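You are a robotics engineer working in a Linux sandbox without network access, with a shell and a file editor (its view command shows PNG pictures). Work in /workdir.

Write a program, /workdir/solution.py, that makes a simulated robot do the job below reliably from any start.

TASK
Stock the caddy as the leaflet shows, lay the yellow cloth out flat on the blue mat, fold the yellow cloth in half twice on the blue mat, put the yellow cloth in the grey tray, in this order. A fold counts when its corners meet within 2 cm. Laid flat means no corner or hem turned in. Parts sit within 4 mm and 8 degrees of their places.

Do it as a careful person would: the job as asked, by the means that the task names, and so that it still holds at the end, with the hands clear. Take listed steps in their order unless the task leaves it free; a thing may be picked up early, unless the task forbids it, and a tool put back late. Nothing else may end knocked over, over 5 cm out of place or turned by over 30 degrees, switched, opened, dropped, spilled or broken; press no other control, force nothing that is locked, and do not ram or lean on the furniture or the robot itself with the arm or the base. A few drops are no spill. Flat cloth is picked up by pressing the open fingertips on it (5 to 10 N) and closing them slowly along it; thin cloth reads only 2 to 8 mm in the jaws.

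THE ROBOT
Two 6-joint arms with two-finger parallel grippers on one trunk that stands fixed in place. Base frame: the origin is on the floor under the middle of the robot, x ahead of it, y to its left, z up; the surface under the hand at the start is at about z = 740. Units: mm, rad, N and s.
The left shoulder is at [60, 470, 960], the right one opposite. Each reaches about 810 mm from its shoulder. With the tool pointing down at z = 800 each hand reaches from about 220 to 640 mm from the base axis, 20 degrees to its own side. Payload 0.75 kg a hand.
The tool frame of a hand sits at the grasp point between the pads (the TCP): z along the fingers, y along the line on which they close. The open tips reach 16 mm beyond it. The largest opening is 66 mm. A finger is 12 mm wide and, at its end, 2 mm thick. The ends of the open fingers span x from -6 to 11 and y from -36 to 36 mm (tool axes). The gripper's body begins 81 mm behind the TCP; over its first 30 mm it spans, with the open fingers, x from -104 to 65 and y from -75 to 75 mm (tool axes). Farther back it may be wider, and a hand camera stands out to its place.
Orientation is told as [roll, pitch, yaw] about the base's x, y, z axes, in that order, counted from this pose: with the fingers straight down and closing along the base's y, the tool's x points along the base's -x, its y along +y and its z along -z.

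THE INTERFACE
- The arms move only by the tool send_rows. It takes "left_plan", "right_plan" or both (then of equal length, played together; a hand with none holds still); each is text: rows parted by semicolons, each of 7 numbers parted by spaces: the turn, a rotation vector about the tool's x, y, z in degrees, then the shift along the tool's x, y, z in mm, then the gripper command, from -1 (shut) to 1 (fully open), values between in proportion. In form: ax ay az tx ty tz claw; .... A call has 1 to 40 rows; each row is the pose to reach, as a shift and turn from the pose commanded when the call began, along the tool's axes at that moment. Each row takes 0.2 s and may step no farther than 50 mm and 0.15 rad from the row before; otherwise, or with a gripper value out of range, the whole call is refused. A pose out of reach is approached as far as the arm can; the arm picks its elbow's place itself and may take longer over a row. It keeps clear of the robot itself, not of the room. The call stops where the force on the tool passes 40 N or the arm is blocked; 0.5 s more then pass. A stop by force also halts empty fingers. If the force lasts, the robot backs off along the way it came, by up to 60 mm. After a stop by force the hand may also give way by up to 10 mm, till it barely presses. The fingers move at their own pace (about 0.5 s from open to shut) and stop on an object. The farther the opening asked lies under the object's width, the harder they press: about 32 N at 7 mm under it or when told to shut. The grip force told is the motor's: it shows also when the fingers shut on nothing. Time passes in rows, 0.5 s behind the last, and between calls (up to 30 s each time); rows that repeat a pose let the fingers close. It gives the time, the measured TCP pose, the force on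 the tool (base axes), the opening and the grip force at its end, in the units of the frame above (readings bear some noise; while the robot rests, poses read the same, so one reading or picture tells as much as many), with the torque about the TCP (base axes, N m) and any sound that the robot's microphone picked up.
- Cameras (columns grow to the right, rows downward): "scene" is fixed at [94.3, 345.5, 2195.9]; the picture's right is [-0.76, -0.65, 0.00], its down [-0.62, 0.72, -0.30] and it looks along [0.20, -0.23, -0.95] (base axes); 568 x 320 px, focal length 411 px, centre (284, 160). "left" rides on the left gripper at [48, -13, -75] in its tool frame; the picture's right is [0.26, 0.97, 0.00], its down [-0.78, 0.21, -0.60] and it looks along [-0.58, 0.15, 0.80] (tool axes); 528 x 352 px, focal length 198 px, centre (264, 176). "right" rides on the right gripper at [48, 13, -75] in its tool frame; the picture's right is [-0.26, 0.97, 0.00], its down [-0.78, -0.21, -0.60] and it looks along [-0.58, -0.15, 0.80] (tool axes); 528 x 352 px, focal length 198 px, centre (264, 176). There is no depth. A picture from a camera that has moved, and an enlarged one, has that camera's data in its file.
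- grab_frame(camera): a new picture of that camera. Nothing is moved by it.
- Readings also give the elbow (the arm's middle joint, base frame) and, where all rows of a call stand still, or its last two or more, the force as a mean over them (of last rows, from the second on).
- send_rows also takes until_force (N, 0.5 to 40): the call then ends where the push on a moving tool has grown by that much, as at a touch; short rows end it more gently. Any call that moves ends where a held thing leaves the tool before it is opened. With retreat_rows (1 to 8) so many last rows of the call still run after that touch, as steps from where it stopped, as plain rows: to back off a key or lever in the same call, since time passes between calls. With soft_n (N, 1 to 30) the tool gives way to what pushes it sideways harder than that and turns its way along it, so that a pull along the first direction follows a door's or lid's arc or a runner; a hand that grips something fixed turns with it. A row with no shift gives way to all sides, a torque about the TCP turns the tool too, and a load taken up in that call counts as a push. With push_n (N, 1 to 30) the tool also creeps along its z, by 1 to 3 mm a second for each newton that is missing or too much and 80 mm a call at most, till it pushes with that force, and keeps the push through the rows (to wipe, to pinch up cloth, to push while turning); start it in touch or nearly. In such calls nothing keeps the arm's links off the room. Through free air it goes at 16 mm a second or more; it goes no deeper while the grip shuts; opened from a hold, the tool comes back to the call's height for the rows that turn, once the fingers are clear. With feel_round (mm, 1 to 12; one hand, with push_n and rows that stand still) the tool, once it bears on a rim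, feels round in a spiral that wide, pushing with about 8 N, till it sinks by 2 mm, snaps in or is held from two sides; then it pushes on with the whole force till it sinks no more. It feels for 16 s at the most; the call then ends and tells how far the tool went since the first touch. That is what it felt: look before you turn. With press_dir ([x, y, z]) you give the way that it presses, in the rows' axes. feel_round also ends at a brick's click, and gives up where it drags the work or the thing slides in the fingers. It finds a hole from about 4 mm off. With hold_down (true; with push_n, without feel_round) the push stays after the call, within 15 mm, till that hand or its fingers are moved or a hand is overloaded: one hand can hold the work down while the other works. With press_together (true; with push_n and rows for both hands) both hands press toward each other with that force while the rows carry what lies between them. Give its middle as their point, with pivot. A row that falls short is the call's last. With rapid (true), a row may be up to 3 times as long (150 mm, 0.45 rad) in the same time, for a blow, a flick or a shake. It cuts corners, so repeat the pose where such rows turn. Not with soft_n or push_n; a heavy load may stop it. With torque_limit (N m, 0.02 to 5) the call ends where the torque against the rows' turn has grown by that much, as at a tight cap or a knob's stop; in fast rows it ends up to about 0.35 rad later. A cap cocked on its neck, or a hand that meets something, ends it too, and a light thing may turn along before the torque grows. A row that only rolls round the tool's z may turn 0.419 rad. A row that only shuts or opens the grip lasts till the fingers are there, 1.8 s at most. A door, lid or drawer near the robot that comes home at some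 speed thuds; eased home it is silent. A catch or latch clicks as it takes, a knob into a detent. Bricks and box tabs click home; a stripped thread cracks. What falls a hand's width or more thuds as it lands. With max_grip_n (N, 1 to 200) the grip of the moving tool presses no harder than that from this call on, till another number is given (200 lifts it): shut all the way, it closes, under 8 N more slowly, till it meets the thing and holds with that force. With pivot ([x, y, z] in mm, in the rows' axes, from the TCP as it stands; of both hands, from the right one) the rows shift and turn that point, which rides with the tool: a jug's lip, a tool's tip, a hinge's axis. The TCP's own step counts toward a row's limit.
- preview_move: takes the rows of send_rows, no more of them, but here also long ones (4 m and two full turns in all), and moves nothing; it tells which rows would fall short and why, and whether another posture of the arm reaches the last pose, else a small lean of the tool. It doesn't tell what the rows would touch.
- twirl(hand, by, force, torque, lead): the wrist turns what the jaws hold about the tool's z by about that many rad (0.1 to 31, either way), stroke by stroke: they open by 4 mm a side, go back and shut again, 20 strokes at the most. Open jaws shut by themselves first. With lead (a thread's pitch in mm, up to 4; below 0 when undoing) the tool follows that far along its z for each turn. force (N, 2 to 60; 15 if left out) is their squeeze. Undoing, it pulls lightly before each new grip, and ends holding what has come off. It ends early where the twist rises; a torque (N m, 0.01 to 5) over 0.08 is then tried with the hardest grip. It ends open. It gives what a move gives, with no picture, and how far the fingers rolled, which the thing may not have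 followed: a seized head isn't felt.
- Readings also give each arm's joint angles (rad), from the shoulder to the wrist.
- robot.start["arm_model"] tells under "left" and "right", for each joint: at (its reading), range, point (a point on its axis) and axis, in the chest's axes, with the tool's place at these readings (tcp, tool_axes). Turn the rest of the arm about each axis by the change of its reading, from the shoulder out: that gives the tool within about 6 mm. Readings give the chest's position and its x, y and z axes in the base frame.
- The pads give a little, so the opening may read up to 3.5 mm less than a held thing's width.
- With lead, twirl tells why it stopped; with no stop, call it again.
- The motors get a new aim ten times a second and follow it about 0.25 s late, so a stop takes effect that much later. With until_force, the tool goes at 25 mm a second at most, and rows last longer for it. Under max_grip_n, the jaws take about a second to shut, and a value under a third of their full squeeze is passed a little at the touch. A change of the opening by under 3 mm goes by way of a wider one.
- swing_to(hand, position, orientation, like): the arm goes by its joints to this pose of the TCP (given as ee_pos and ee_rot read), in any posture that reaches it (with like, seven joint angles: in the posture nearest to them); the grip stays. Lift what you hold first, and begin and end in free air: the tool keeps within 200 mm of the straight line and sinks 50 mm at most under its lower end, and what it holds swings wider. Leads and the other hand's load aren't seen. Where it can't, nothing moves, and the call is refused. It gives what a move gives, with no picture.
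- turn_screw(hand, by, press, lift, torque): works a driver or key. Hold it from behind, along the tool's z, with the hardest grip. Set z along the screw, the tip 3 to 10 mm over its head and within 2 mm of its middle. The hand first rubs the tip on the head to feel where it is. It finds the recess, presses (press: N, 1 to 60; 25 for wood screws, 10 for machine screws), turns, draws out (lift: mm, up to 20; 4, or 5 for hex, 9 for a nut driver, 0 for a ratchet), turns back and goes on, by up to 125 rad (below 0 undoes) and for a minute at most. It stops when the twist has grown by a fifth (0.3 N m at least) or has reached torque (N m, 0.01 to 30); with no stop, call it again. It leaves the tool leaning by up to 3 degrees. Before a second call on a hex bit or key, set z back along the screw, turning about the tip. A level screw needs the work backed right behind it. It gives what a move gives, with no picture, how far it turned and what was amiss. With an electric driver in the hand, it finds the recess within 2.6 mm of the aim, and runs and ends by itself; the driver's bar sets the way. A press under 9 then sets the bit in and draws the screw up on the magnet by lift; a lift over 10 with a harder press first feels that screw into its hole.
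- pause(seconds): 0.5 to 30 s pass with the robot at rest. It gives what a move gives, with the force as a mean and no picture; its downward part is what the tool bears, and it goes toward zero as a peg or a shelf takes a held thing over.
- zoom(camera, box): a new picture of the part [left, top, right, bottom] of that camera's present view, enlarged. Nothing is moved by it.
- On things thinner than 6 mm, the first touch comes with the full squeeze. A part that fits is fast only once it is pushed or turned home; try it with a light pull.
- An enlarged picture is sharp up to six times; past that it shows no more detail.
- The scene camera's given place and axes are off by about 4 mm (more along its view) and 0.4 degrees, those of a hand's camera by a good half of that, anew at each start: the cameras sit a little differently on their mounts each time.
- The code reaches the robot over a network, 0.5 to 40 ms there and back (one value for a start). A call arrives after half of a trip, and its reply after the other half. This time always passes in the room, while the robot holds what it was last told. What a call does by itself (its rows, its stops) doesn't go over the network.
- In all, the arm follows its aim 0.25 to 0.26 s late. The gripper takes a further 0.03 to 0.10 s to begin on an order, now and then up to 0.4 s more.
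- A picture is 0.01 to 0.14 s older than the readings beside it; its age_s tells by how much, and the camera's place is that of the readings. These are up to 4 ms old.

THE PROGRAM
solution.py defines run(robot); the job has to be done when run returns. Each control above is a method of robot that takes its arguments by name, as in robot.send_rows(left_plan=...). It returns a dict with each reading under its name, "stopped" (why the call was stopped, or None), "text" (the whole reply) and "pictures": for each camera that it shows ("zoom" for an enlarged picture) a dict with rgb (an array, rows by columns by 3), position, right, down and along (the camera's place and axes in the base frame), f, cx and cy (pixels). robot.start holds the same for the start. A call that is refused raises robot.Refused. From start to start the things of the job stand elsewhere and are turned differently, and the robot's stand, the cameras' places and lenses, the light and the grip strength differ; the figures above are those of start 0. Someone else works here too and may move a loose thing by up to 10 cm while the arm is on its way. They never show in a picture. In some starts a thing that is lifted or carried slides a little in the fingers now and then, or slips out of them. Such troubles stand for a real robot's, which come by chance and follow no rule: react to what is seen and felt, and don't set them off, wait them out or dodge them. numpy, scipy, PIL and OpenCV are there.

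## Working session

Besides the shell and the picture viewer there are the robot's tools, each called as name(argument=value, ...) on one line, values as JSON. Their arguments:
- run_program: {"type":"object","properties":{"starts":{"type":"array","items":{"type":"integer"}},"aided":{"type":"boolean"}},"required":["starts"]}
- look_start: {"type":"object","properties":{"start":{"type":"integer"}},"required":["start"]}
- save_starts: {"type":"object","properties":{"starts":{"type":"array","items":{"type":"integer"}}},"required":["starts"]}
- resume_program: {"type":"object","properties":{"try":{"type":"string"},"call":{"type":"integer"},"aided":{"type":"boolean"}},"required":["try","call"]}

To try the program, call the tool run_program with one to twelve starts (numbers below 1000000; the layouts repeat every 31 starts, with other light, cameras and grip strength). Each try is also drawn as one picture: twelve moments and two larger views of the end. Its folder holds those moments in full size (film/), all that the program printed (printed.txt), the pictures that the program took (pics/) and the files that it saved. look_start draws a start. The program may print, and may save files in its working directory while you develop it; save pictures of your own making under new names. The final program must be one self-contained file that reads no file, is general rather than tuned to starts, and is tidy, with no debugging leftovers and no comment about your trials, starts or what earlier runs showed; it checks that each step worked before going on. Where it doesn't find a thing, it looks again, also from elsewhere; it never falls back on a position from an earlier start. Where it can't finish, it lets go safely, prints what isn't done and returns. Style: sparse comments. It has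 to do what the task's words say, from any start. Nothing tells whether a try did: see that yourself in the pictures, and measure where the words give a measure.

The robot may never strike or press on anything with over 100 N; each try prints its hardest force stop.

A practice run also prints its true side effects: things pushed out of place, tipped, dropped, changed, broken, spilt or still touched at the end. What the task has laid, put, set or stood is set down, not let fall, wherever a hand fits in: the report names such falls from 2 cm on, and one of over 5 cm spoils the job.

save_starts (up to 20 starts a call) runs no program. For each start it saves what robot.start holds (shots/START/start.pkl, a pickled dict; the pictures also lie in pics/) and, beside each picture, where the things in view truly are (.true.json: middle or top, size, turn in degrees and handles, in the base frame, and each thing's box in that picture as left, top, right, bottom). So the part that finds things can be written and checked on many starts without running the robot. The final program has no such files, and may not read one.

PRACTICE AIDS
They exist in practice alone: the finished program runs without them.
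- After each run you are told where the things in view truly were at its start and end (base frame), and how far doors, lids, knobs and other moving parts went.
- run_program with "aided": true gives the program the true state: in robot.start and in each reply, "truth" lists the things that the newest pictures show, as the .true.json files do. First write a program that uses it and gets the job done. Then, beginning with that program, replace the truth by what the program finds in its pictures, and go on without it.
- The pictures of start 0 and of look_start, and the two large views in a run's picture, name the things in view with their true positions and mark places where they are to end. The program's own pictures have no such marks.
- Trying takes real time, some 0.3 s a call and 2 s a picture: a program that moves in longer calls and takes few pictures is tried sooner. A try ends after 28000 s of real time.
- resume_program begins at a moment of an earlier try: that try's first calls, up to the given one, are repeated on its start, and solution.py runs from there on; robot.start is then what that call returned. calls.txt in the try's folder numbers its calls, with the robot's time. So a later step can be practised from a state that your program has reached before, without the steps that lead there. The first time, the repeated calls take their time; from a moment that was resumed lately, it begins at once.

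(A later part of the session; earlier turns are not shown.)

```bash
cd /workdir && cat src/vision.py
```

```text
# ---------------------------------------------------------------- pictures

BENCH, MAT, DARK, PALE, RED, BLUE, YELLOW, BROWN, GREEN, OTHER = (1 << k for k in range(10))
ANY = 1023
GROUND = BENCH | MAT


def colour_classes(rgb):
    logs = np.log(rgb + 8)
    a, b = logs[..., 0] - logs[..., 1], logs[..., 2] - logs[..., 1]
    light = rgb.mean(-1)
    grey = (abs(a - .01) < .19) & (abs(b + .04) < .2)
    rules = [(light < 22, DARK), (a > .78 - .35 * np.minimum(b + .3, 0), RED),
             ((a > np.maximum(.25, -.45 * b)) & (b > -1.1), BROWN),
             ((a > -.1) & (b < -.42), YELLOW), ((a < -.3) & (b < -.41), GREEN),
             ((a < -.39) & (b > .2), BLUE), ((a < .05) & (b > .16), MAT),
             ((a < -.18), BENCH), (grey & (light < 98), DARK), (grey, PALE)]
    return np.select([r for r, _ in rules], [c for _, c in rules], OTHER).astype(np.uint16)


class View:
    """A picture with its colours balanced and classed; what the robot hides has class 0."""

    def __init__(self, world, camera, picture):
        self.world, self.arm = world, world.body.arms.get(camera)
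        self.f, self.centre = picture['f'], np.array([picture['cx'], picture['cy']])
        self.told = camera_pose(picture)
        if self.arm:
            self.q = self.arm.joints(self.told @ inv(self.arm.mount))
        rgb = cv2.GaussianBlur(np.asarray(picture['rgb'], np.float32), (0, 0), .7)
        r, g, b = rgb.transpose(2, 0, 1)
        samples = [((g > 1.3 * r) & (g < 1.95 * r) & (g > 1.04 * b) & (b > 1.06 * r), (78, 120, 98)),
                   ((b > 1.3 * g) & (b < 2 * g) & (g > r) & (g < 1.5 * r) & (b > 50), (69, 82, 128))]
        seen, colour = max(samples, key=lambda s: s[0].sum())
        if seen.sum() > 3000:
            world.gains[camera] = np.float32(colour / np.median(rgb[seen], 0))
        self.rgb = rgb * world.gains.get(camera, 1)
        self.size = np.array(rgb.shape[1::-1])
        self.colours = colour_classes(self.rgb)
        self.classes = self.colours * ~self.robot_mask()

    def robot_mask(self):
        mask = np.zeros(self.rgb.shape[:2], np.uint8)
        into = inv(self.pose())
        for arm in self.world.body.arms.values():
            pieces = arm.shape(arm.tool, arm.gap)[:4 if arm is self.arm else None]
            for piece in pieces:
                X = apply(into, piece)
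                if (X[:, 2] > 8).sum() > 2:
                    cv2.fillConvexPoly(mask, cv2.convexHull(np.int32(self.pixels(X[X[:, 2] > 8]))), 1)
        spread = int(self.f * (.03 if self.arm else .01))
        near = cv2.dilate(mask, np.ones((2 * spread + 1,) * 2, np.uint8))
        dark = cv2.dilate(np.uint8(self.colours & (DARK | PALE | OTHER) > 0) * near, np.ones((5, 5), np.uint8))
        return dark > 0

    def pose(self, x=None):
        x = self.world.x if x is None else x
        if not self.arm:
            return self.told @ nudge(x[SCENE])
        error = x[ARM[self.arm.side]]
        return self.arm.true_pose(self.q, error) @ self.arm.camera_on_tool(error)

    def pixels(self, X):
        return X[..., :2] / np.maximum(X[..., 2:], 1) * self.f + self.centre - .5

    def project(self, X):
        return self.pixels(apply(inv(self.pose()), X))

    def on_plane(self, uv, z):
        C = self.pose()
        d = (np.asarray(uv, float) + .5 - self.centre) / self.f
        d = d @ C[:3, :2].T + C[:3, 2]
        return C[:3, 3] + d * ((z - C[2, 3]) / np.minimum(d[..., 2:], -1e-3))

    def read(self, image, uv):
        """The image at these pixels, 0 outside it."""
        flat = np.clip(uv, -9, 9000).astype(np.float32).reshape(-1, 2)
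        rows = np.resize(flat, (-(-len(flat) // 4096), 4096, 2))
        out = cv2.remap(image, rows, None, cv2.INTER_LINEAR if image.dtype == np.float32 else cv2.INTER_NEAREST)
        return out.reshape(-1, *image.shape[2:])[:len(flat)].reshape(uv.shape[:-1] + image.shape[2:])

    def find_edges(self, uv, normal, reach, inner, outer, lenience):
        """How far along each normal the picture has an edge, at best from an inner to an outer class."""
        s = np.arange(-np.ceil(reach.max()) - 3, np.ceil(reach.max()) + 3.1, .5)
        line = uv[:, None] + s[:, None] * normal[:, None]
        rgb, classes = self.read(self.rgb, line), self.read(self.classes, line)
        fits = (classes[:, :-10] & inner[:, None] > 0) & (classes[:, 10:] & outer[:, None] > 0)
        step = rgb[:, 6:-4] - rgb[:, 4:-6]
        shade = (outer == DARK)[:, None]
        strength = np.where(shade, np.maximum(-step.sum(-1), 0) / 1.7, norm(step))
        fits &= np.where(shade, rgb[:, 10:].sum(-1) < .88 * rgb[:, :-10].sum(-1), classes[:, :-10] != classes[:, 10:])
        s = s[5:-5]
        rated = strength * np.maximum(fits, lenience) * (abs(s) <= reach[:, None]) * (1 - .3 * abs(s) / reach[:, None])
        best = rated.argmax(1)
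        near = np.clip(best[:, None] + np.arange(-3, 4), 0, len(s) - 1)
        weights = np.take_along_axis(strength, near, 1) ** 2 + 1e-9
        return (weights * s[near]).sum(1) / weights.sum(1), rated.max(1) > 3.5


# ---------------------------------------------------------------- things

def ring(count):
    return np.c_[toward(np.arange(count) * 2 * np.pi / count).T, np.zeros(count)]


def outline(half, spacing):
    """Points on a rectangle's sides and their outward normals."""
    points, normals = [], []
    for out in ring(4).round():
        side = np.cross(UP, out)
        length = abs(side[:2]) @ half - 5
        for t in np.linspace(-length, length, int(2 * length / spacing) + 2):
            points.append(out * at(half, 0) + t * side)
            normals.append(out)
    return np.array(points), np.array(normals)


def edge_set(X, out, inner, outer, along=None):
    along = np.cross(UP, out) if along is None else along
    return [np.broadcast_to(v, np.shape(X)) for v in (X, along, out)] + \
        [np.broadcast_to(v, len(X)) for v in (inner, outer)]


class Thing:
    """A rigid thing whose frame lies in the middle of its foot."""
    yaws = np.zeros(1)
    grid, least, enough, lenience = 6., .55, 50, 0.
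    slack = (6, 6, .01, 1e-4, 1e-4, .05)

    def __init__(self, name):
        self.name = name
        self.base = self.slot = self.world = self.holder = None
        self.stocked = False

    def local(self, x=None):
        return self.base @ nudge((self.world.x if x is None else x)[self.slot])

    @property
    def pose(self):
        return self.holder.tool @ self.local() if self.holder else self.local()

    @property
    def xy(self):
        return self.pose[:2, 3]

    @property
    def yaw(self):
        return heading(self.pose[:, 0])

    def bonus(self, view, place):
        return 0.

    def hides(self, eye, X):
        return np.zeros(len(X), bool)


class Slab(Thing):
    def __init__(self, name, size, colour, around, period):
        super().__init__(name)
        self.half, self.height = np.array(size[:2]) / 2, size[2]
        self.colour, self.around, self.radius = colour, around, norm(self.half)
        self.yaws = np.arange(-period / 2, period / 2, np.pi / 36)

    def probes(self):
        X, out = outline(self.half, self.half[0] / 2.5)
        top = self.height * UP
        return [(np.vstack([top, X - 7 * out + top, X[::3] / 2 + top]), self.colour),
                (X + 9 * out + top, ANY & ~self.colour)]

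    def hull(self, margin=0.):
        x, y = self.half + margin
        return block((0, -x, x, -y, y), (self.height, -x, x, -y, y), (4, 4, 2))

    def edges(self, eye, sheen=0):
        X, out = outline(self.half, self.half[0] / 22)
        X[:, 2] = np.where(((eye - X) * out).sum(1) > 0, 0, self.height)
        return [edge_set(X, out, self.colour | sheen, self.around)]

    def beyond(self, xy):
        """How far these points lie outside the outline; below 0 within it."""
        return (abs((xy - self.xy) @ self.pose[:2, :2]) - self.half).max(-1)

    def distance(self, X):
        d = np.c_[abs(X[:, :2]) - self.half, X[:, 2] - self.height]
        return norm(np.maximum(d, 0)) + np.minimum(d.max(1), 0)


class Mat(Slab):
    slack = (18, 18, .01, 1e-4, 1e-4, .07)

    def __init__(self):
        super().__init__('blue mat', (390, 390, 2), MAT, BENCH, np.pi / 2)


class Tray(Slab):
    FLOOR = 4.

    def __init__(self):
        super().__init__('grey tray', (215, 215, 20), PALE, GROUND, np.pi / 2)

    def distance(self, X):
        return np.maximum(super().distance(X), (self.half - 3 - abs(X[:, :2])).min(1))


class Caddy(Slab):
    FLOOR = 6.
    slack = (6, 6, 1, .008, .008, .06)

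    def __init__(self, parts):
        super().__init__('caddy', (190, 124, 34), DARK, GROUND, 2 * np.pi)
        self.parts = parts

    def probes(self):
        (top, colour), (around, _) = super().probes()
        return [(top, ANY & ~GROUND if self.parts[0].stocked else colour), (around, ANY & ~DARK)]

    def bonus(self, view, place):
        light, signs = view.rgb.mean(-1) * (view.classes & (DARK | PALE) > 0), []
        for p in self.parts:
            if p.stocked:
                axis = at(p.hole, 0) + np.outer(np.linspace(45, p.levels[1], 6), UP)
                signs.append(view.read(view.classes, place(axis)) & p.colour > 0)
            else:
                top, hole = (view.read(light, place(at(p.hole, self.height) + ring(6) * (p.bore + d))) for d in (5, -5))
                signs.append(np.clip(3 * (top - hole) / (top + 1), -1, 1) * (top > 0) * (hole > 0))
        return np.hstack(signs).mean(-1)

    def edges(self, eye):
        holes = [at(p.hole, self.height) + ring(32) * p.bore for p in self.parts if not p.stocked]
        return super().edges(eye, PALE) + [edge_set(X, -ring(32), DARK | PALE, DARK) for X in holes]

    def hides(self, eye, X):
        t = (self.height - eye[2]) / np.minimum(X[:, 2] - eye[2], -1)
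        return (X[:, 2] < self.height - 1) & (abs(eye[:2] + t[:, None] * (X - eye)[:, :2]) < self.half).all(1)

    def seat(self, part):
        return apply(self.pose, at(part.hole, self.FLOOR))


class Leaflet(Thing):
    """A card folded like a tent; its x axis points from the printed side to the back."""
    HALF, HEIGHT = np.array([96., 210.]), 265.
    yaws = np.arange(-.5, .51, .05)
    grid, radius = 8., 231.

    def face(self, across, up):
        return np.array([[self.HALF[0] * (z / self.HEIGHT - 1), y, z] for z in up for y in across])

    def probes(self):
        across = np.linspace(-200, 200, 7)
        return [(np.vstack([self.face([0], [8]), self.face(across, [8]), self.face([-203, 203], [40, 80, 120])]), PALE),
                (np.vstack([self.face(across, [0]) - [9, 0, 0], self.face([-222, 222], [3, 25, 50])]), ANY & ~PALE)]

    def distance(self, X):
        slope = unit([self.HEIGHT, self.HALF[0]])
        d = np.c_[(abs(X[:, 0]) - self.HALF[0]) * slope[0] + X[:, 2] * slope[1],
                  abs(X[:, 1]) - self.HALF[1], X[:, 2] - self.HEIGHT]
        return norm(np.maximum(d, 0)) + np.minimum(d.max(1), 0) - 8


class Part(Thing):
    """A container, given by its profile of (height, radius), and its hole in the caddy."""
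    grid, least, enough, lenience = 3., .3, 20, .45
    slack = (7, 7, .3, .002, .002, 1e-4)

    def __init__(self, name, profile, cap_from, colour, cap_colour, grip_at, hole, bore):
        super().__init__(name)
        self.levels, self.radii = np.array(profile, float).T
        self.radius, self.height = self.radii[0], self.levels[-1]
        self.cap_from, self.colour, self.cap_colour = cap_from, colour, cap_colour
        self.grip_at, self.hole, self.bore = grip_at, np.array(hole, float), bore

    def radius_at(self, z):
        return np.interp(z, self.levels, self.radii)

    def probes(self):
        r, heights = self.radius, self.levels[1] * np.array([.14, .3, .92])
        return [(np.array([[r * np.cos(a), r * np.sin(a), z] for z in heights for a in (0, -.5, .5)]), self.colour),
                (np.array([[0, s * (r + 7), z] for z in heights for s in (-1, 1)] + [[r + 8, 0, 0]]), ANY & ~self.colour),
                (np.array([[0, s * self.radii[-1] / 2, self.height - 5] for s in (-1, 0, 1)]), self.cap_colour)]

    def hull(self, margin=0.):
        return np.vstack([ring(8) * (self.radius + margin) + z * UP
                          for z in np.linspace(-margin, self.height + margin, 4)])

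    def crosses(self, eye, X, before):
        """Whether the sight lines to X meet the part, before X or anywhere."""
        d = X - eye
        middle = (at((0, 0), self.height / 2) - eye) @ d.T / norm(d) ** 2
        t = middle[:, None] + np.linspace(-.6, .6, 101) * self.height / norm(d)[:, None]
        P = eye + t[..., None] * d[:, None]
        inside = (P[..., 2] > 0) & (P[..., 2] < self.height) & (norm(P[..., :2]) < self.radius_at(P[..., 2]))
        return (inside & ((t < 1) | (not before))).any(1)

    def hides(self, eye, X):
        return self.crosses(eye, X, True)

    def edges(self, eye):
        sets = []
        z = np.arange(2, self.height - 1, 3.)
        r = self.radius_at(z)
        straight = abs(self.radius_at(z + 1.5) - self.radius_at(z - 1.5)) < .05
        z, r = z[straight], r[straight]
        for side in (-1, 1):
            out = np.c_[toward(heading(eye) + side * np.arccos(np.minimum(r / norm(eye[:2]), 1))).T, 0 * z]
            sets.append((out * r[:, None] + np.outer(z, UP), out, 0 * out + UP))
        for z, r in zip(self.levels, self.radii):
            out = ring(48 if z == 0 else 28)
            sets.append((out * r + z * UP, out, np.cross(UP, out)))
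        X, out, along = (np.vstack(v) for v in zip(*sets))
        on = ~self.crosses(eye, X + .6 * out, False)
        colour = np.where(X[:, 2] > self.cap_from, self.cap_colour, self.colour)
        sets = [edge_set(X[on], out[on], colour[on], ANY & ~colour[on], along[on])]
        if not self.colour & self.cap_colour:
            out = ring(28)
            X = out * self.radius_at(self.cap_from + .2) + self.cap_from * UP
            on = (unit(eye - X) * out).sum(1) > .15
            sets.append(edge_set(X[on], UP, self.colour, self.cap_colour, np.cross(UP, out[on])))
        return sets

    def distance(self, X):
        d = np.stack([norm(X[:, :2])[:, None] - self.radii[1:], X[:, 2:] - self.levels[1:]], -1)
        return (norm(np.maximum(d, 0)) + np.minimum(d.max(-1), 0)).min(1)


def leaflet_parts():
    """The parts in the leaflet's order."""
    return [
        Part('alcohol dispenser', [(0, 26), (69, 26), (78, 17), (84, 17), (98, 21)], 78, PALE, PALE | DARK, 60, (-60, 26.4), 26.6),
        Part('flux remover can', [(0, 21), (98, 21.2), (120, 20.8), (125, 15.5)], 98, RED, DARK, 84, (7, 28), 21.6),
        Part('lacquer bottle', [(0, 19), (66, 19), (74, 13.3), (92, 13.3)], 74, BLUE, PALE, 60, (66, 28), 19.6),
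        Part('swab tube', [(0, 16.5), (91, 16.5), (91.1, 17.2), (104, 17)], 91, YELLOW, PALE, 78, (-60, -36.6), 17.1),
        Part('flux bottle', [(0, 13.5), (64, 13.5), (73, 7.5), (88, 7.5), (100, 2.5)], 73, BROWN, DARK, 58, (7, -35), 14.1),
        Part('solder tube', [(0, 10.5), (68, 10.5), (68.1, 11.2), (80, 11)], 68, GREEN, PALE | DARK, 60, (66, -35), 11.1)]


# ---------------------------------------------------------------- what stands where

SCENE, SHAKE = slice(0, 6), slice(6, 12)
ARM = {'left': slice(12, 33), 'right': slice(33, 54)}
ARM_SPREAD = [.02, .012, .012, .045, .035, .05] + [4] * 3 + [.005] * 3 + [.004] * 3 + [1.8] * 3 + [.004] * 3
PLINTH = 181., 850.
WORK_AREA = (200, 900), (-640, 680)


class World:
    """One Kalman filter over the places of things and the errors of arms and cameras."""

    def __init__(self, body):
        self.body, self.gains = body, {}
        self.parts = leaflet_parts()
        self.caddy = Caddy(self.parts)
        self.mat = Mat()
        self.tray = Tray()
        self.leaflet = Leaflet('leaflet')
        self.things = [self.mat, self.tray, self.leaflet, self.caddy] + self.parts
        self.x = np.zeros(54 + 6 * len(self.things))
        self.P = np.eye(len(self.x))
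        self.forget(SCENE, [4, 4, 8, .007, .007, .007])
        for k, thing in enumerate(self.things):
            thing.world, thing.slot = self, slice(54 + 6 * k, 60 + 6 * k)
        for side, arm in body.arms.items():
            arm.error = self.x[ARM[side]]
            self.forget(ARM[side], ARM_SPREAD)
            self.tie_fingertips(arm)

    def forget(self, slot, spread):
        self.x[slot] = self.P[slot, :] = self.P[:, slot] = 0
        self.loosen(slot, spread)

    def loosen(self, slot, spread):
        self.P[slot, slot] += np.diag(np.square(spread))

    def put(self, thing, T, spread=None, holder=None):
        thing.base, thing.holder = T, holder
        self.forget(thing.slot, thing.slack if spread is None else spread)

    def tie_fingertips(self, arm):
        """However the joints err, the fingertips lie within some millimetres of their reading."""
        slot = ARM[arm.side]
        q = arm.joints(arm.pointing(at((420, arm.shoulder[1] / 3), TABLE + 100)))
        H = np.array([arm.true_pose(q, e)[:3, 3] - arm.forward(q)[:3, 3] for e in np.eye(21) * 1e-4]).T / 1e-4
        P = self.P[slot, slot]
        P -= P @ H.T @ np.linalg.solve(H @ P @ H.T + 25 * np.eye(3), H @ P)

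    def look(self, camera):
        return View(self, camera, self.body.robot.grab_frame(camera=camera)['pictures'][camera])

    def zoom(self, camera, points):
        """An enlarged picture that holds these points."""
        arm, whole = self.body.arms.get(camera), self.body.robot.start['pictures'][camera]
        C = arm.tool @ arm.camera_on_tool() if arm else camera_pose(whole) @ nudge(self.x[SCENE])
        size = np.array(whole['rgb'].shape[1::-1])
        X = apply(inv(C), points)
        uv = np.clip(X[:, :2] / np.maximum(X[:, 2:], 1) * whole['f'] + size / 2, 0, size)
        half = size / 2 * max((np.ptp(uv, axis=0) / size).max(), 1 / 6)
        if half[0] > .45 * size[0]:
            return self.look(camera)
        middle = np.clip((uv.min(0) + uv.max(0)) / 2, half, size - half)
        box = [int(round(v)) for v in (*(middle - half), *(middle + half))]
        return View(self, camera, self.body.robot.zoom(camera=camera, box=box)['pictures']['zoom'])

    def ground(self, xy):
        for slab, top in ((self.tray, TABLE + Tray.FLOOR), (self.mat, MAT_TOP)):
            if slab.base is not None and slab.beyond(xy) < 0:
                return top
        return TABLE

    def rate(self, thing, views, xy, yaw):
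        """How well the thing, standing at each of these places, explains the views."""
        groups = thing.probes()
        hits, shown = np.zeros((2, len(groups), len(xy)))
        bonus = 0.
        for view in views:
            angle = heading((view.pose()[:2, 3] - xy).T) if isinstance(thing, Part) else yaw
            c, s = np.cos(angle)[:, None], np.sin(angle)[:, None]

            def place(X):
                return view.project(np.stack([xy[:, :1] + c * X[:, 0] - s * X[:, 1],
                                              xy[:, 1:] + s * X[:, 0] + c * X[:, 1], TABLE + X[:, 2] + 0 * c], -1))
            weight = np.minimum(norm(np.ptp(place(groups[0][0][::3]), axis=1)) / 14, 1) ** 2
            for k, (X, colour) in enumerate(groups):
                classes = view.read(view.classes, place(X))
                hits[k] += weight * (classes & colour > 0).mean(1)
                shown[k] += weight * (classes > 0).mean(1)
            bonus = bonus + thing.bonus(view, place)
        share = hits / (shown + .08)
        share[2:] = .5 + .5 * share[2:]
        return share.prod(0) * (1 + bonus / (shown[0] + .08))

    def gone(self, thing, views):
        """Whether the views show bare bench where the thing stood."""
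        X = apply(thing.pose, thing.hull() * [.6, .6, .8])
        classes = np.hstack([view.read(view.classes, view.project(X)) for view in views])
        return (classes & GROUND > 0).sum() > .35 * (classes > 0).sum() + 2

    def search(self, thing, views, near=None, within=150.):
        """Put the thing where the views show it best; False if they do not show it."""
        xy = np.stack(np.meshgrid(*[np.arange(*r, thing.grid) for r in WORK_AREA]), -1).reshape(-1, 2)
        if near is not None:
            xy = xy[norm(xy - near) < within]
        if isinstance(thing, Slab):
            xy = xy[xy[:, 0] > PLINTH[0] + thing.half.min()]
        if isinstance(thing, (Part, Caddy)):
            xy = xy[norm(xy - self.body.left.shoulder[:2]) < 830]
        for other in self.things[1:3]:
            if other.base is not None and other is not thing:
                xy = xy[other.distance(apply(inv(other.pose), np.c_[xy, np.full(len(xy), TABLE)])) > 0]
        X, colour = thing.probes()[0]
        if not isinstance(thing, Leaflet):
            X = X[::3] * UP if isinstance(thing, Part) else ring(8) * (thing.half.min() - 12) + X[0]
        X = np.c_[xy, np.full(len(xy), TABLE)][:, None] + X[:9]
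        classes = np.hstack([view.read(view.classes, view.project(X)) for view in views])
        xy = xy[(classes & colour > 0).sum(1) > (.6 if isinstance(thing, Slab) else .25) * (classes > 0).sum(1) + .5]
        if not len(xy):
            return False
        scores = np.array([self.rate(thing, views, xy, np.full(len(xy), yaw)) for yaw in thing.yaws])
        turn, spot = np.unravel_index(scores.argmax(), scores.shape)
        note('search', thing.name, xy[spot], np.degrees(thing.yaws[turn]), scores.max(), len(xy))
        if scores.max() < thing.least:
            return False
        z = self.ground(xy[spot]) if isinstance(thing, Part) else TABLE
        self.put(thing, pose(at(xy[spot], z), rot(0, 0, thing.yaws[turn])))
        return True

    def seen_from(self, view, thing, x):
        """The thing's pose in the camera's frame under the state x."""
        T = thing.local(x)
        if thing.holder is view.arm is not None:
            return inv(view.arm.camera_on_tool(x[ARM[view.arm.side]])) @ T
        return inv(view.pose(x) @ nudge(x[SHAKE])) @ T

    def visible_edges(self, view, thing, T):
        eye = inv(T)[:3, 3]
        X, along, out, inner, outer = (np.concatenate(v) for v in zip(*thing.edges(eye)))
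        uv = view.pixels(apply(T, X))
        normal = unit((view.pixels(apply(T, X + .1 * along)) - uv)[:, ::-1] * [1, -1])
        normal *= np.sign(((view.pixels(apply(T, X + .1 * out)) - uv) * normal).sum(1))[:, None]
        shown = (view.read(view.classes, uv + 3 * normal) > 0) & (view.read(view.classes, uv - 3 * normal) > 0)
        shown &= apply(T, X)[:, 2] > 20
        for other in [self.caddy] + self.parts:
            if other is not thing and other.base is not None:
                into = inv(other.pose) @ thing.pose
                shown &= ~other.hides(apply(into, eye), apply(into, X))
        return X[shown], uv[shown], normal[shown], inner[shown], outer[shown]

    def fit(self, view, thing, least=.5):
        """Match the thing's edges and learn from them: the share that match, or None if too little of it shows."""
        self.forget(SHAKE, [.25] * 3 + [.0008] * 3)
        x, L = self.x.copy(), np.linalg.cholesky(self.P + 1e-12 * np.eye(len(self.x)))
        used = np.r_[SHAKE, thing.slot, ARM[view.arm.side] if view.arm else SCENE]
        for shrink in (1, .5, .2, 0):
            T = self.seen_from(view, thing, x)
            X, uv, normal, inner, outer = self.visible_edges(view, thing, T)
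            if len(X) < thing.enough:
                return None
            H = np.zeros((len(X), len(x)))
            for k in used:
                moved = self.seen_from(view, thing, x + 1e-5 * (np.arange(len(x)) == k))
                H[:, k] = ((view.pixels(apply(moved, X)) - uv) * normal).sum(1) / 1e-5
            A = H @ L
            blur = np.hypot(.6, .3 * view.f / np.median(apply(T, X)[:, 2]))
            reach = np.minimum(2.5 * norm(A), 45) * shrink + 3.5 * blur
            offset, found = view.find_edges(uv, normal, reach, inner, outer, thing.lenience)
            target, miss = offset + H @ (x - self.x), offset
            for scale in np.geomspace(reach.max() / 2, blur, 8):
                weight = found / (1 + (miss / scale / 1.5) ** 2) ** 2 / max(blur, scale / 2) ** 2 * min(1, 40 / len(X))
                info = np.eye(len(x)) + A.T @ (A * weight[:, None])
                y = np.linalg.solve(info, A.T @ (weight * target))
                miss = target - A @ y
            x = self.x + L @ y
        good = found & (abs(miss) < 2.2 * blur)
        note('fit', thing.name, view.arm.side if view.arm else 'scene', good.sum(), '/', len(X), 'rms', float(np.sqrt(np.mean(miss[good] ** 2))) if good.any() else 0, 'y', norm(y), 'd', (x - self.x)[thing.slot] * [1, 1, 1, 57, 57, 57])
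        self.debug = uv + normal * (offset - miss)[:, None], good; snap(view, self, thing.name)  # DEV
        if good.mean() < least or norm(y) > 7:
            return False
        self.x[:] = x
        P = L @ np.linalg.solve(info, L.T)
        self.P = (P + P.T) / 2
        return good.mean()

    def fit_best(self, view, thing, guesses, spread):
        """Fit from each of these poses, and keep the best match."""
        x, P, trials = self.x.copy(), self.P, []
        for T in guesses:
            self.x[:], self.P = x, P.copy()
            self.put(thing, T, spread, thing.holder)
            trials.append((self.fit(view, thing, .4) or 0, T, self.x.copy(), self.P))
        share, thing.base, self.x[:], self.P = max(trials, key=lambda trial: trial[0])
        return share

    def clearance(self, X, ignore=()):
        """The least distance from these points to anything that stands on the bench."""
        least = min(60., np.maximum(X[:, 0] - PLINTH[0], X[:, 2] - PLINTH[1]).min())
        for thing in self.things[1:]:
            if thing.base is not None and thing not in ignore and not thing.holder:
                local = apply(inv(thing.pose), X)
                local = local[norm(local[:, :2]) < thing.radius + least]
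                least = thing.distance(local).min(initial=least)
        return least
```

```bash
cd /workdir; cat ops.sh; cat pv.py; cat dry.py; cat fa.py
```

```text
for d in runs/$1_*; do echo -n "${d##*start}: "; grep -h "DO \|===== \|MISSED\|\] gap \|PUT BACK" $d/notes.txt | sed 's/^\[\([0-9]*\)\] ===== flatten.*/\n   @\1/; s/^\[[0-9]*\] //; s/DO //; s/===== turned.*//; s/===== flat .*/FLAT/; s/===== \([a-z0-9]*\) 3d.*xy \[\([^]]*\)\].*/\U\1\E(\2)/; s/MISSED.*/x/; s/gap \([0-9a-z]*\)[.0-9]* \[ *\([0-9]*\)[.0-9]* *\([0-9]*\).*/g\1:\2,\3/; s/\. */ /g; s/  */ /g; s/stroke/s/;s/chord/ch/' | tr '\n' ' ' | sed 's/  */ /g'; echo; done
# pv.py NNN size cols call|tCALL ...
from dev import *
import sys
d=glob.glob('runs/'+sys.argv[1].replace('_','_start')+'*')[0];L=runlog(d);S=int(sys.argv[2]);ims=[]
for a in sys.argv[4:]:
    p=cv2.imread(glob.glob(d+'/**/top_%03d.png'%int(a[1:]),recursive=True)[0])[...,::-1] if a[0]=='t' else load(L[int(a)-1]['file'])['rgb']
    k=S/max(p.shape);p=cv2.resize(p,None,fx=k,fy=k,interpolation=cv2.INTER_AREA);cv2.putText(p,a,(3,14),0,.45,(255,0,0),1);ims.append(p)
save('v/a.png',tile(ims,int(sys.argv[3])))
# dry run: a kinematic robot that shows stored pictures
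from hv import *
class Dry:
    Refused=Exception
    def __init__(s,b): s.b=b;s.start=b.robot.start;s.t=0
    def send_rows(s,**k):
        r=dict(stopped=None,text='',time_s=s.t)
        for h,a in s.b.arms.items():
            T,g=a.read,a.gap
            if h+'_plan' in k:
                v=np.array(k[h+'_plan'].split(';')[-1].split(),float);q=a.joints(a.aim@pose(v[3:6],rot(np.radians(v[:3]))));T=a.forward(q-a.lead(q,a.way));g=max(2,(v[6]+1)*33)
            r.update({h+'_ee_pos':T[:3,3],h+'_ee_rot':Rotation.from_matrix(T[:3,:3]@DOWN).as_euler('xyz'),h+'_finger_gap':g,h+'_contact_force':[0,0,0]})
        return r
    def grab_frame(s,camera,box=None):
        if camera=='scene': p=s.pic
        else:
            a=s.b.arms[camera];C=a.read@a.mount;p=dict(s.start['pictures'][camera],position=C[:3,3],right=C[:3,0],down=C[:3,1],along=C[:3,2]);p['rgb']=0*p['rgb']
        return dict(pictures={camera:p,'zoom':p})
    zoom=grab_frame
import lib
def dry(run,call,base=None):
    b,w=world_of(base or run);L=runlog('runs/'+run);b.take([l['reply'] for l in L[:call] if 'left_ee_pos' in l['reply']][-1])
    for a in b.arms.values(): a.aim=a.read;a.goal=a.tool
    b.robot=Dry(b);b.robot.pic=load(L[call-1]['file']);lib.show=lambda *a:0;lib.state=lambda *a:0
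    return b,w
if __name__=='__main__':
    for run,call in (('031_start10',241),('031_start13',212),('031_start5',261),('031_start12',254)):
        b,w=dry(run,call);f=Folder(b,w);NOTES.clear()
        def stop(a): Folder.put_down(f,a);raise StopIteration
        f.put_down=stop
        try: f.flatten()
        except StopIteration: pass
        print('\n'.join(n for n in NOTES if 'press' not in n and 'shut' not in n and 'room [60, 60]' not in n and 'unmoved' not in n))
# fa.py NNN [1|2|t]: fold errors in the cloth's frame (along, left, z)
import sys,glob,re,numpy as np
n=np.linalg.norm
def P(v): return '%3d,%3d'%tuple(np.round(v[:2]))
for r in sorted(glob.glob('runs/%s*'%sys.argv[1])):
    raw=open(r+'/notes.txt').read().split('\n');o=[l.split()[2:4] for l in raw if '] FROM' in l]
    if o: raw=[l for l in open('runs/'+o[0][0]+'/notes.txt').read().split('\n') if l[:1]=='[' and int(l[1:].split(']')[0])<=int(o[0][1])]+raw
    N=[re.sub(r'^\[\d+\] ','',l) for l in raw];name=r.split('start')[1];T=None
    for e,l in enumerate(N):
        if not re.match('===== (fold|tray)',l): continue
        kind=l[6:11].strip();b=max([0]+[i for i in range(e) if N[i].startswith('=====')]);call=raw[e].split(']')[0][1:]
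        S=[(l.split(' tips')[0],np.array(eval(l.split('tips')[1].split('C')[0]),float),np.array(eval(l.split(' C ')[1]),float)) for l in N[b:e] if ' tips ' in l]
        F=np.array(re.findall(r'-?\d+',[l for l in N[:e] if l.startswith('cloth')][-1])[:12],float).reshape(4,3)
        U=[k for k,s in enumerate(S) if s[0]=='up']
        if not U: continue
        S=S[U[-1]:];M=[s for s in S if s[0]=='mid']
        if kind!='tray':
            if len(M)<4: continue
            t,C=M[-1][1:];a=(t[0]-t[1])[:2];a/=n(a);R=np.array([[a[1],-a[0],0],[a[0],a[1],0],[0,0,1]]);after=[s[2] for s in S[len(M)+1:]]
        sk=float(([0]+[l.split()[1] for l in N[:e] if l.startswith('skew')])[-1]);m=sk<0
        if kind=='fold1':
            T=[n(S[0][2]-p,axis=1).argmin() for p in S[0][1]];B=sorted(set(range(4))-set(T),key=lambda k:-C[k,1])
            if '1' in sys.argv[2]: print(name,call,'F1 %3d'%sk,*['| tip '+P(R@(t[j]-C[B[j]]))+' Bmv '+P(R@(C-M[-2][2])[B[j]])+' '+P(R@(F-C)[B[j]])+' T-B '+P(R@(after[0][T[j]]-after[0][B[j]]))+' > '+P(R@(F[T[j]]-F[B[j]]))+' z%2d/%2d'%(F[B[j],2]-742,F[T[j],2]-742) for j in (0,1)])
        elif kind=='fold2':
            if T is None: T,B=[1,2],[0,3]
            if m: T,B,t=T[::-1],B[::-1],t[::-1];R=np.diag([1,-1,1])@R;S[0]=(0,S[0][1][::-1],S[0][2])
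            K=[T[0],T[1],B[1]];F0=np.array(re.findall(r'-?\d+',[l for l in N[:e] if l.startswith('cloth')][-2])[:12],float).reshape(4,3)
            if '2' in sys.argv[2]: print(name,call,'F2 T2-B2',P((F0[T[1]]-F0[B[1]])*[1,1-2*m,1]),'B2-tip'+'RL'[m],P((F0[B[1]]-S[0][1][1])*[1,1-2*m,1]),'| tip',P(R@(t[1]-C[B[0]])),'Bmv',P(R@(F-C)[B[0]]),'| go',*[P(R@(after[0][k]-after[0][B[0]])) for k in K[1:]],'| T1 T2 B2',*[P(R@(F[k]-F[B[0]])) for k in K],'z',(F[[B[0]]+K,2]-742).astype(int))
            mid2=F
        elif 't' in sys.argv[2]:
            print(name,call,'tray',*['| '+s[0]+' '+' '.join(P(Q@(s[2][k]-s[2][B[0]])) for k in K) for s,Q in ((('f2',0,mid2),R),*[(s,np.array([[0,1,0],[2*m-1,0,0],[0,0,1]])) for s in [('end',0,F)]])])
```

```bash
cd /workdir && grep -n "== \|fit caddy\|search caddy\|sits\|lower" runs/112_start224/notes.txt | cut -c1-150 | sed -n '1,200p' | grep -v lower | head -50; cat rp.py
```

```text
13:[20] search caddy [356. 320.] -85.00 1.76 964
14:[20] fit caddy left 215 / 215 rms 0.20 y 0.79 d [ 1.63  0.15 -0.12  0.03 -0.12 -2.1 ]
15:[20] fit caddy scene 331 / 334 rms 0.17 y 1.22 d [-0.19  1.36  0.17 -0.04  0.03 -0.02]
16:[20] fit caddy left 62 / 73 rms 0.49 y 1.87 d [-0.79  0.51 -0.2  -0.    0.49  0.06]
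17:[20] fit caddy left 99 / 111 rms 0.24 y 0.96 d [ 0.02 -0.2  -0.2  -0.03 -0.16  0.01]
18:[20] fit caddy left 93 / 103 rms 0.21 y 2.03 d [ 0.41  0.16 -0.03 -0.15 -0.04 -0.04]
19:[20] fit caddy scene 318 / 334 rms 0.21 y 0.29 d [ 0.12  0.04  0.03 -0.02  0.    0.  ]
62:[20] == alcohol dispenser 31.20
73:[34] fit caddy left 145 / 148 rms 0.24 y 1.42 d [ 0.76 -0.35  0.4  -0.1  -0.13 -0.01]
77:[37] fit caddy left 111 / 119 rms 0.23 y 0.73 d [-0.27  0.16  0.16 -0.07 -0.06 -0.06]
83:[46] fit caddy left 144 / 157 rms 0.24 y 0.16 d [ 0.01  0.11 -0.03  0.01 -0.02  0.05]
85:[47] sits [-0.5  -0.42  0.14]
86:[47] == flux remover can 68.10
97:[61] fit caddy left 115 / 123 rms 0.15 y 0.40 d [ 0.31  0.17  0.13  0.03 -0.02 -0.05]
101:[64] fit caddy left 92 / 104 rms 0.23 y 0.49 d [-0.08 -0.41  0.18  0.04 -0.02  0.03]
107:[73] fit caddy left 125 / 140 rms 0.17 y 0.25 d [ 0.29  0.37 -0.04 -0.01 -0.   -0.05]
109:[74] sits [-0.09 -0.09 -0.53]
110:[74] == lacquer bottle 92.00
121:[88] fit caddy left 110 / 111 rms 0.18 y 0.47 d [ 0.36 -0.35  0.13 -0.   -0.05 -0.  ]
125:[91] fit caddy left 98 / 102 rms 0.13 y 0.13 d [ 0.02  0.01  0.05 -0.   -0.01  0.02]
131:[100] fit caddy left 182 / 185 rms 0.21 y 0.19 d [-0.06  0.01  0.02  0.04 -0.02 -0.01]
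133:[101] sits [ 0.53 -0.35 -1.4 ]
134:[101] == swab tube 117.70
145:[115] fit caddy left 110 / 132 rms 0.33 y 0.84 d [-0.64  0.39  0.    0.22 -0.01  0.05]
149:[118] fit caddy left 42 / 88 rms 0.30 y 0.44 d [-0.18 -0.36 -0.04  0.06 -0.02  0.24]
150:[119] search caddy [356. 320.] -85.00 1.22 328
151:[119] fit caddy left 36 / 89 rms 0.66 y 0.90 d [-0.43  4.2  -0.33  0.18 -0.06 -0.1 ]
152:[119] fit caddy scene 83 / 89 rms 0.13 y 0.70 d [ 1.16  1.95  0.02 -0.05 -0.   -1.96]
156:[122] fit caddy left 105 / 130 rms 0.27 y 0.77 d [-0.02  0.7   0.22  0.29 -0.09 -0.16]
160:[125] fit caddy left 54 / 90 rms 0.39 y 0.40 d [-0.02 -0.15 -0.04  0.1  -0.03  0.2 ]
166:[134] fit caddy left 69 / 113 rms 0.23 y 0.56 d [ 0.29  0.02 -0.14 -0.05 -0.05 -0.39]
168:[135] sits [-0.6  -0.06 -0.01]
169:[135] == flux bottle 147.90
180:[149] fit caddy left 60 / 68 rms 0.36 y 0.72 d [ 0.18 -0.31 -0.26 -0.06  0.14  0.02]
184:[152] fit caddy left 42 / 60 rms 0.72 y 1.95 d [-0.07  1.03 -0.59  0.16  0.21 -0.37]
195:[162] fit caddy left 67 / 69 rms 0.28 y 0.80 d [ 0.1  -0.78  0.21 -0.05  0.03  0.42]
199:[165] fit caddy left 58 / 64 rms 0.71 y 1.36 d [-0.01  1.2  -0.27  0.16  0.12 -0.42]
206:[175] fit caddy left 49 / 62 rms 0.35 y 1.09 d [1.2  0.98 0.11 0.05 0.02 0.62]
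208:[176] sits [ 0.22 -0.46  4.22]
219:[190] fit caddy left 47 / 64 rms 0.28 y 0.62 d [-0.39  0.21  0.07 -0.13  0.01  0.08]
223:[193] fit caddy left 31 / 55 rms 0.40 y 0.65 d [ 0.3   0.29 -0.03 -0.05  0.06 -0.43]
231:[204] sits [ 0.54 -0.1   1.77]
232:[204] == solder tube 213.00
243:[218] fit caddy left 45 / 87 rms 0.45 y 1.66 d [ 1.7   3.13  0.24  0.06  0.04 -1.16]
247:[221] fit caddy left 34 / 76 rms 0.60 y 0.51 d [ 0.39  0.18  0.07 -0.02 -0.09 -0.3 ]
248:[222] search caddy [362. 314.] -90.00 1.21 254
249:[222] fit caddy left 29 / 76 rms 0.27 y 1.36 d [-3.32  5.32  0.13 -0.04  0.02  2.92]
250:[227] search caddy [362. 314.] -85.00 1.16 1373
251:[227] fit caddy left 54 / 55 rms 0.59 y 1.08 d [-4.5   1.79 -0.22 -0.05  0.03 -2.27]
252:[227] fit caddy scene 146 / 164 rms 0.28 y 1.20 d [ 0.18 -0.22  0.   -0.09  0.03  0.04]
from lib import *
import sys
def replay(run,upto=10**9):
    LOG.clear();SNAPS.clear();NOTES.clear()
    r=Replay(run);r.L=r.L[:upto];b=Body(Logged(r));w=World(b);k=Stocker(b,w)
    try:
        k.survey()
        for p in w.parts: k.stock(p)
    except (StopIteration,Failed,AssertionError) as e: print('end',len(LOG),repr(e))
    return b,w,k
if __name__=='__main__':
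    ims=[]
    for a in sys.argv[1:]:
        run,*cs=a.split(':');cs=[int(c) for c in cs];replay('runs/'+run,max(cs))
        ims+=[s[2] for s in SNAPS if s[0] in cs]
        for n in NOTES:
            if int(n[1:n.index(']')]) in cs: print(' '.join(n.split())[:110])
    save('v/a.png',tile(ims,3))
```

```bash
cd /workdir && cat hv.py | head -40; cat lib.py | head -60; cat dev.py | head -60
```

```text
from lib import *
import sys
def world_of(run):
    d='/workdir/runs/'+run
    st=pickle.load(open(d+'/start.pkl','rb'));st['pictures']={c:load(f'{d}/pics/000_{c}') for c in('scene','left','right')}
    b=Body(Fake(st));w=World(b)
    w.x[:],w.P,B,w.gains=pickle.load(open(d+'/world.pkl','rb'))
    for t,x in zip(w.things,B): t.base,t.stocked=x if isinstance(x,tuple) else (x,False)
    return b,w
def topview(b,w,l,mid,half,scale=2):
    v=View(w,l['args']['camera'],load(l['file']))
    st=np.arange(-half,half,1/scale);X,Y=np.meshgrid(mid[0]-st,mid[1]-st,indexing='ij')
    im=np.clip(v.read(v.rgb,v.project(np.dstack([X,Y,0*X+MAT_TOP+2]))),0,255).astype(np.uint8).copy()
    for g in range(-600,900,50):
        r=int((mid[0]+half-g)*scale);c=int((mid[1]+half-g)*scale)
        if 0<=r<len(im): im[r,::4]=255;cv2.putText(im,str(g),(0,r),0,.45,(255,255,255),1)
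        if 0<=c<len(im): im[::4,c]=255;cv2.putText(im,str(g),(c,12),0,.45,(255,255,255),1)
    return im
if __name__=='__main__':
    b,w=world_of(sys.argv[1]);L=runlog(glob.glob('runs/'+sys.argv[2]+'*')[0]);mid=[float(v) for v in sys.argv[3].split(',')]
    ims=[]
    for k in map(int,sys.argv[4:]):
        b.take([l['reply'] for l in L[:k] if 'left_ee_pos' in l['reply']][-1]);ims.append(topview(b,w,L[k-1],mid[:2],mid[2],220/mid[2]))
    save('v/a.png',tile(ims,4))
from dev import *
for _f in ('core','vision','job','stock','cloth','fold','logger'):
    if os.path.exists(f'/workdir/src/{_f}.py'): exec(compile(open(f'/workdir/src/{_f}.py').read(),f'/workdir/src/{_f}.py','exec'))
np.set_printoptions(precision=2,suppress=True,linewidth=200)
class Fake:
    Refused=Exception
    def __init__(s,start): s.start=start
PAL={0:(255,0,255),BENCH:(60,120,90),MAT:(60,70,150),DARK:(40,40,40),PALE:(220,220,220),RED:(255,0,0),BLUE:(0,160,255),YELLOW:(255,230,0),BROWN:(150,80,20),GREEN:(0,255,0),OTHER:(255,150,150)}
def paint(c):
    o=np.zeros(c.shape+(3,),np.uint8)
    for k,v in PAL.items(): o[c==k]=v
    return o
def u8(v): return np.clip(v.rgb,0,255).astype(np.uint8)
class Replay:
    """hands back a run's replies whatever is asked"""
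    class Refused(Exception): pass
    def __init__(s,run):
        s.L=runlog(run);s.k=0
        if os.path.exists(run+'/start.pkl'):
            s.start=pickle.load(open(run+'/start.pkl','rb'))
            s.start['pictures']={c:load(f'{run}/pics/000_{c}') for c in('scene','left','right')}
        else: s.start=pickle.load(open(f"/workdir/shots/{run.split('start')[-1]}/start.pkl",'rb'))
    def __getattr__(s,n):
        def f(**k):
            if s.k>=len(s.L): raise StopIteration
            l=s.L[s.k];s.k+=1
            assert (l['call'] in('zoom','grab_frame'))==(n in('zoom','grab_frame')),(s.k,l['call'],n)
            a=dict(l['reply'])
            if 'refused' in a: raise s.Refused(a['refused'])
            if 'file' in l: p=load(l['file']);a['pictures']={'zoom':p,l['args']['camera']:p}
            return a
        return f
def overlay(v,w):
    im=u8(v).copy()
    if hasattr(w,'debug'):
        for (x,y),g in zip(*w.debug): cv2.circle(im,(int(x*16),int(y*16)),14,(0,255,0) if g else (255,0,255),-1,cv2.LINE_AA,4)
    return im
import json,cv2,numpy as np,pickle,glob,os
def load(f):
    f=f[:-4] if f.endswith('.png') else f
    p=json.load(open(f+'.json'))
    for k in ('position','right','down','along'): p[k]=np.array(p[k],float)
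    p['rgb']=cv2.imread(f+'.png')[:,:,::-1].copy()
    return p
def proj(p,X):
    d=np.array(X,float)-p['position']
    z=d@p['along']
    return np.stack([d@p['right']/z*p['f']+p['cx'],d@p['down']/z*p['f']+p['cy']],-1)
def rect(p,c,z,half,res,yaw=0):
    a=np.arange(-half,half,res)
    U,V=np.meshgrid(a,-a)
    cs,sn=np.cos(yaw),np.sin(yaw)
    X=np.stack([c[0]+cs*U-sn*V,c[1]+sn*U+cs*V,np.full_like(U,z)],-1)
    uv=proj(p,X).astype(np.float32)-.5
    return cv2.remap(p['rgb'],uv[...,0],uv[...,1],cv2.INTER_CUBIC)
def save(f,rgb): cv2.imwrite(f,np.ascontiguousarray(rgb[:,:,::-1]) if rgb.ndim==3 else rgb)
def tile(ims,cols):
    ims=[i if i.ndim==3 else np.dstack([i]*3) for i in ims]
    h=max(i.shape[0] for i in ims);w=max(i.shape[1] for i in ims)
    M=np.zeros((-(-len(ims)//cols)*h,cols*w,3),np.uint8)
    for k,i in enumerate(ims): M[k//cols*h:k//cols*h+i.shape[0],k%cols*w:k%cols*w+i.shape[1]]=i
    return M
def truth(i):
    T={}
    for c in ['scene','left','right']:
        for t in json.load(open(f'/workdir/shots/{i}/pics/000_{c}.true.json'))['things']: T[t['name']]=t
    return T
def runlog(run):
    L=pickle.load(open(run+'/log.pkl','rb'))
    fs=sorted([f for f in glob.glob(run+'/pics/*.png') if not os.path.basename(f).startswith('000_')],key=lambda f:int(os.path.basename(f).split('_')[0]))
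    ps=[l for l in L if l['call'] in('zoom','grab_frame') and 'refused' not in l['reply']]
    for l,f in zip(ps[::-1],fs[::-1]): l['file']=f

    return L
```

```bash
cd /workdir && python3 rp.py 112_start224:115:118:125:152:218:221 | cut -c1-100
```

```text
end 221 StopIteration()
[115] fit caddy left 110 / 132 rms 0.33 y 0.84 d [-0.64 0.39 0. 0.22 -0.01 0.05]
[118] fit caddy left 42 / 88 rms 0.25 y 0.47 d [-0.2 -0.36 -0.05 0.05 -0.01 0.28]
[125] fit caddy left 54 / 90 rms 0.40 y 0.41 d [-0.02 -0.16 -0.04 0.1 -0.03 0.2 ]
[152] fit caddy left 45 / 60 rms 0.78 y 2.18 d [-0.07 1.17 -0.65 0.17 0.25 -0.45]
[218] fit caddy left 45 / 87 rms 0.44 y 1.67 d [ 1.69 3.15 0.24 0.06 0.04 -1.15]
[221] fit caddy left 34 / 76 rms 0.60 y 0.51 d [ 0.4 0.19 0.07 -0.02 -0.09 -0.3 ]
```

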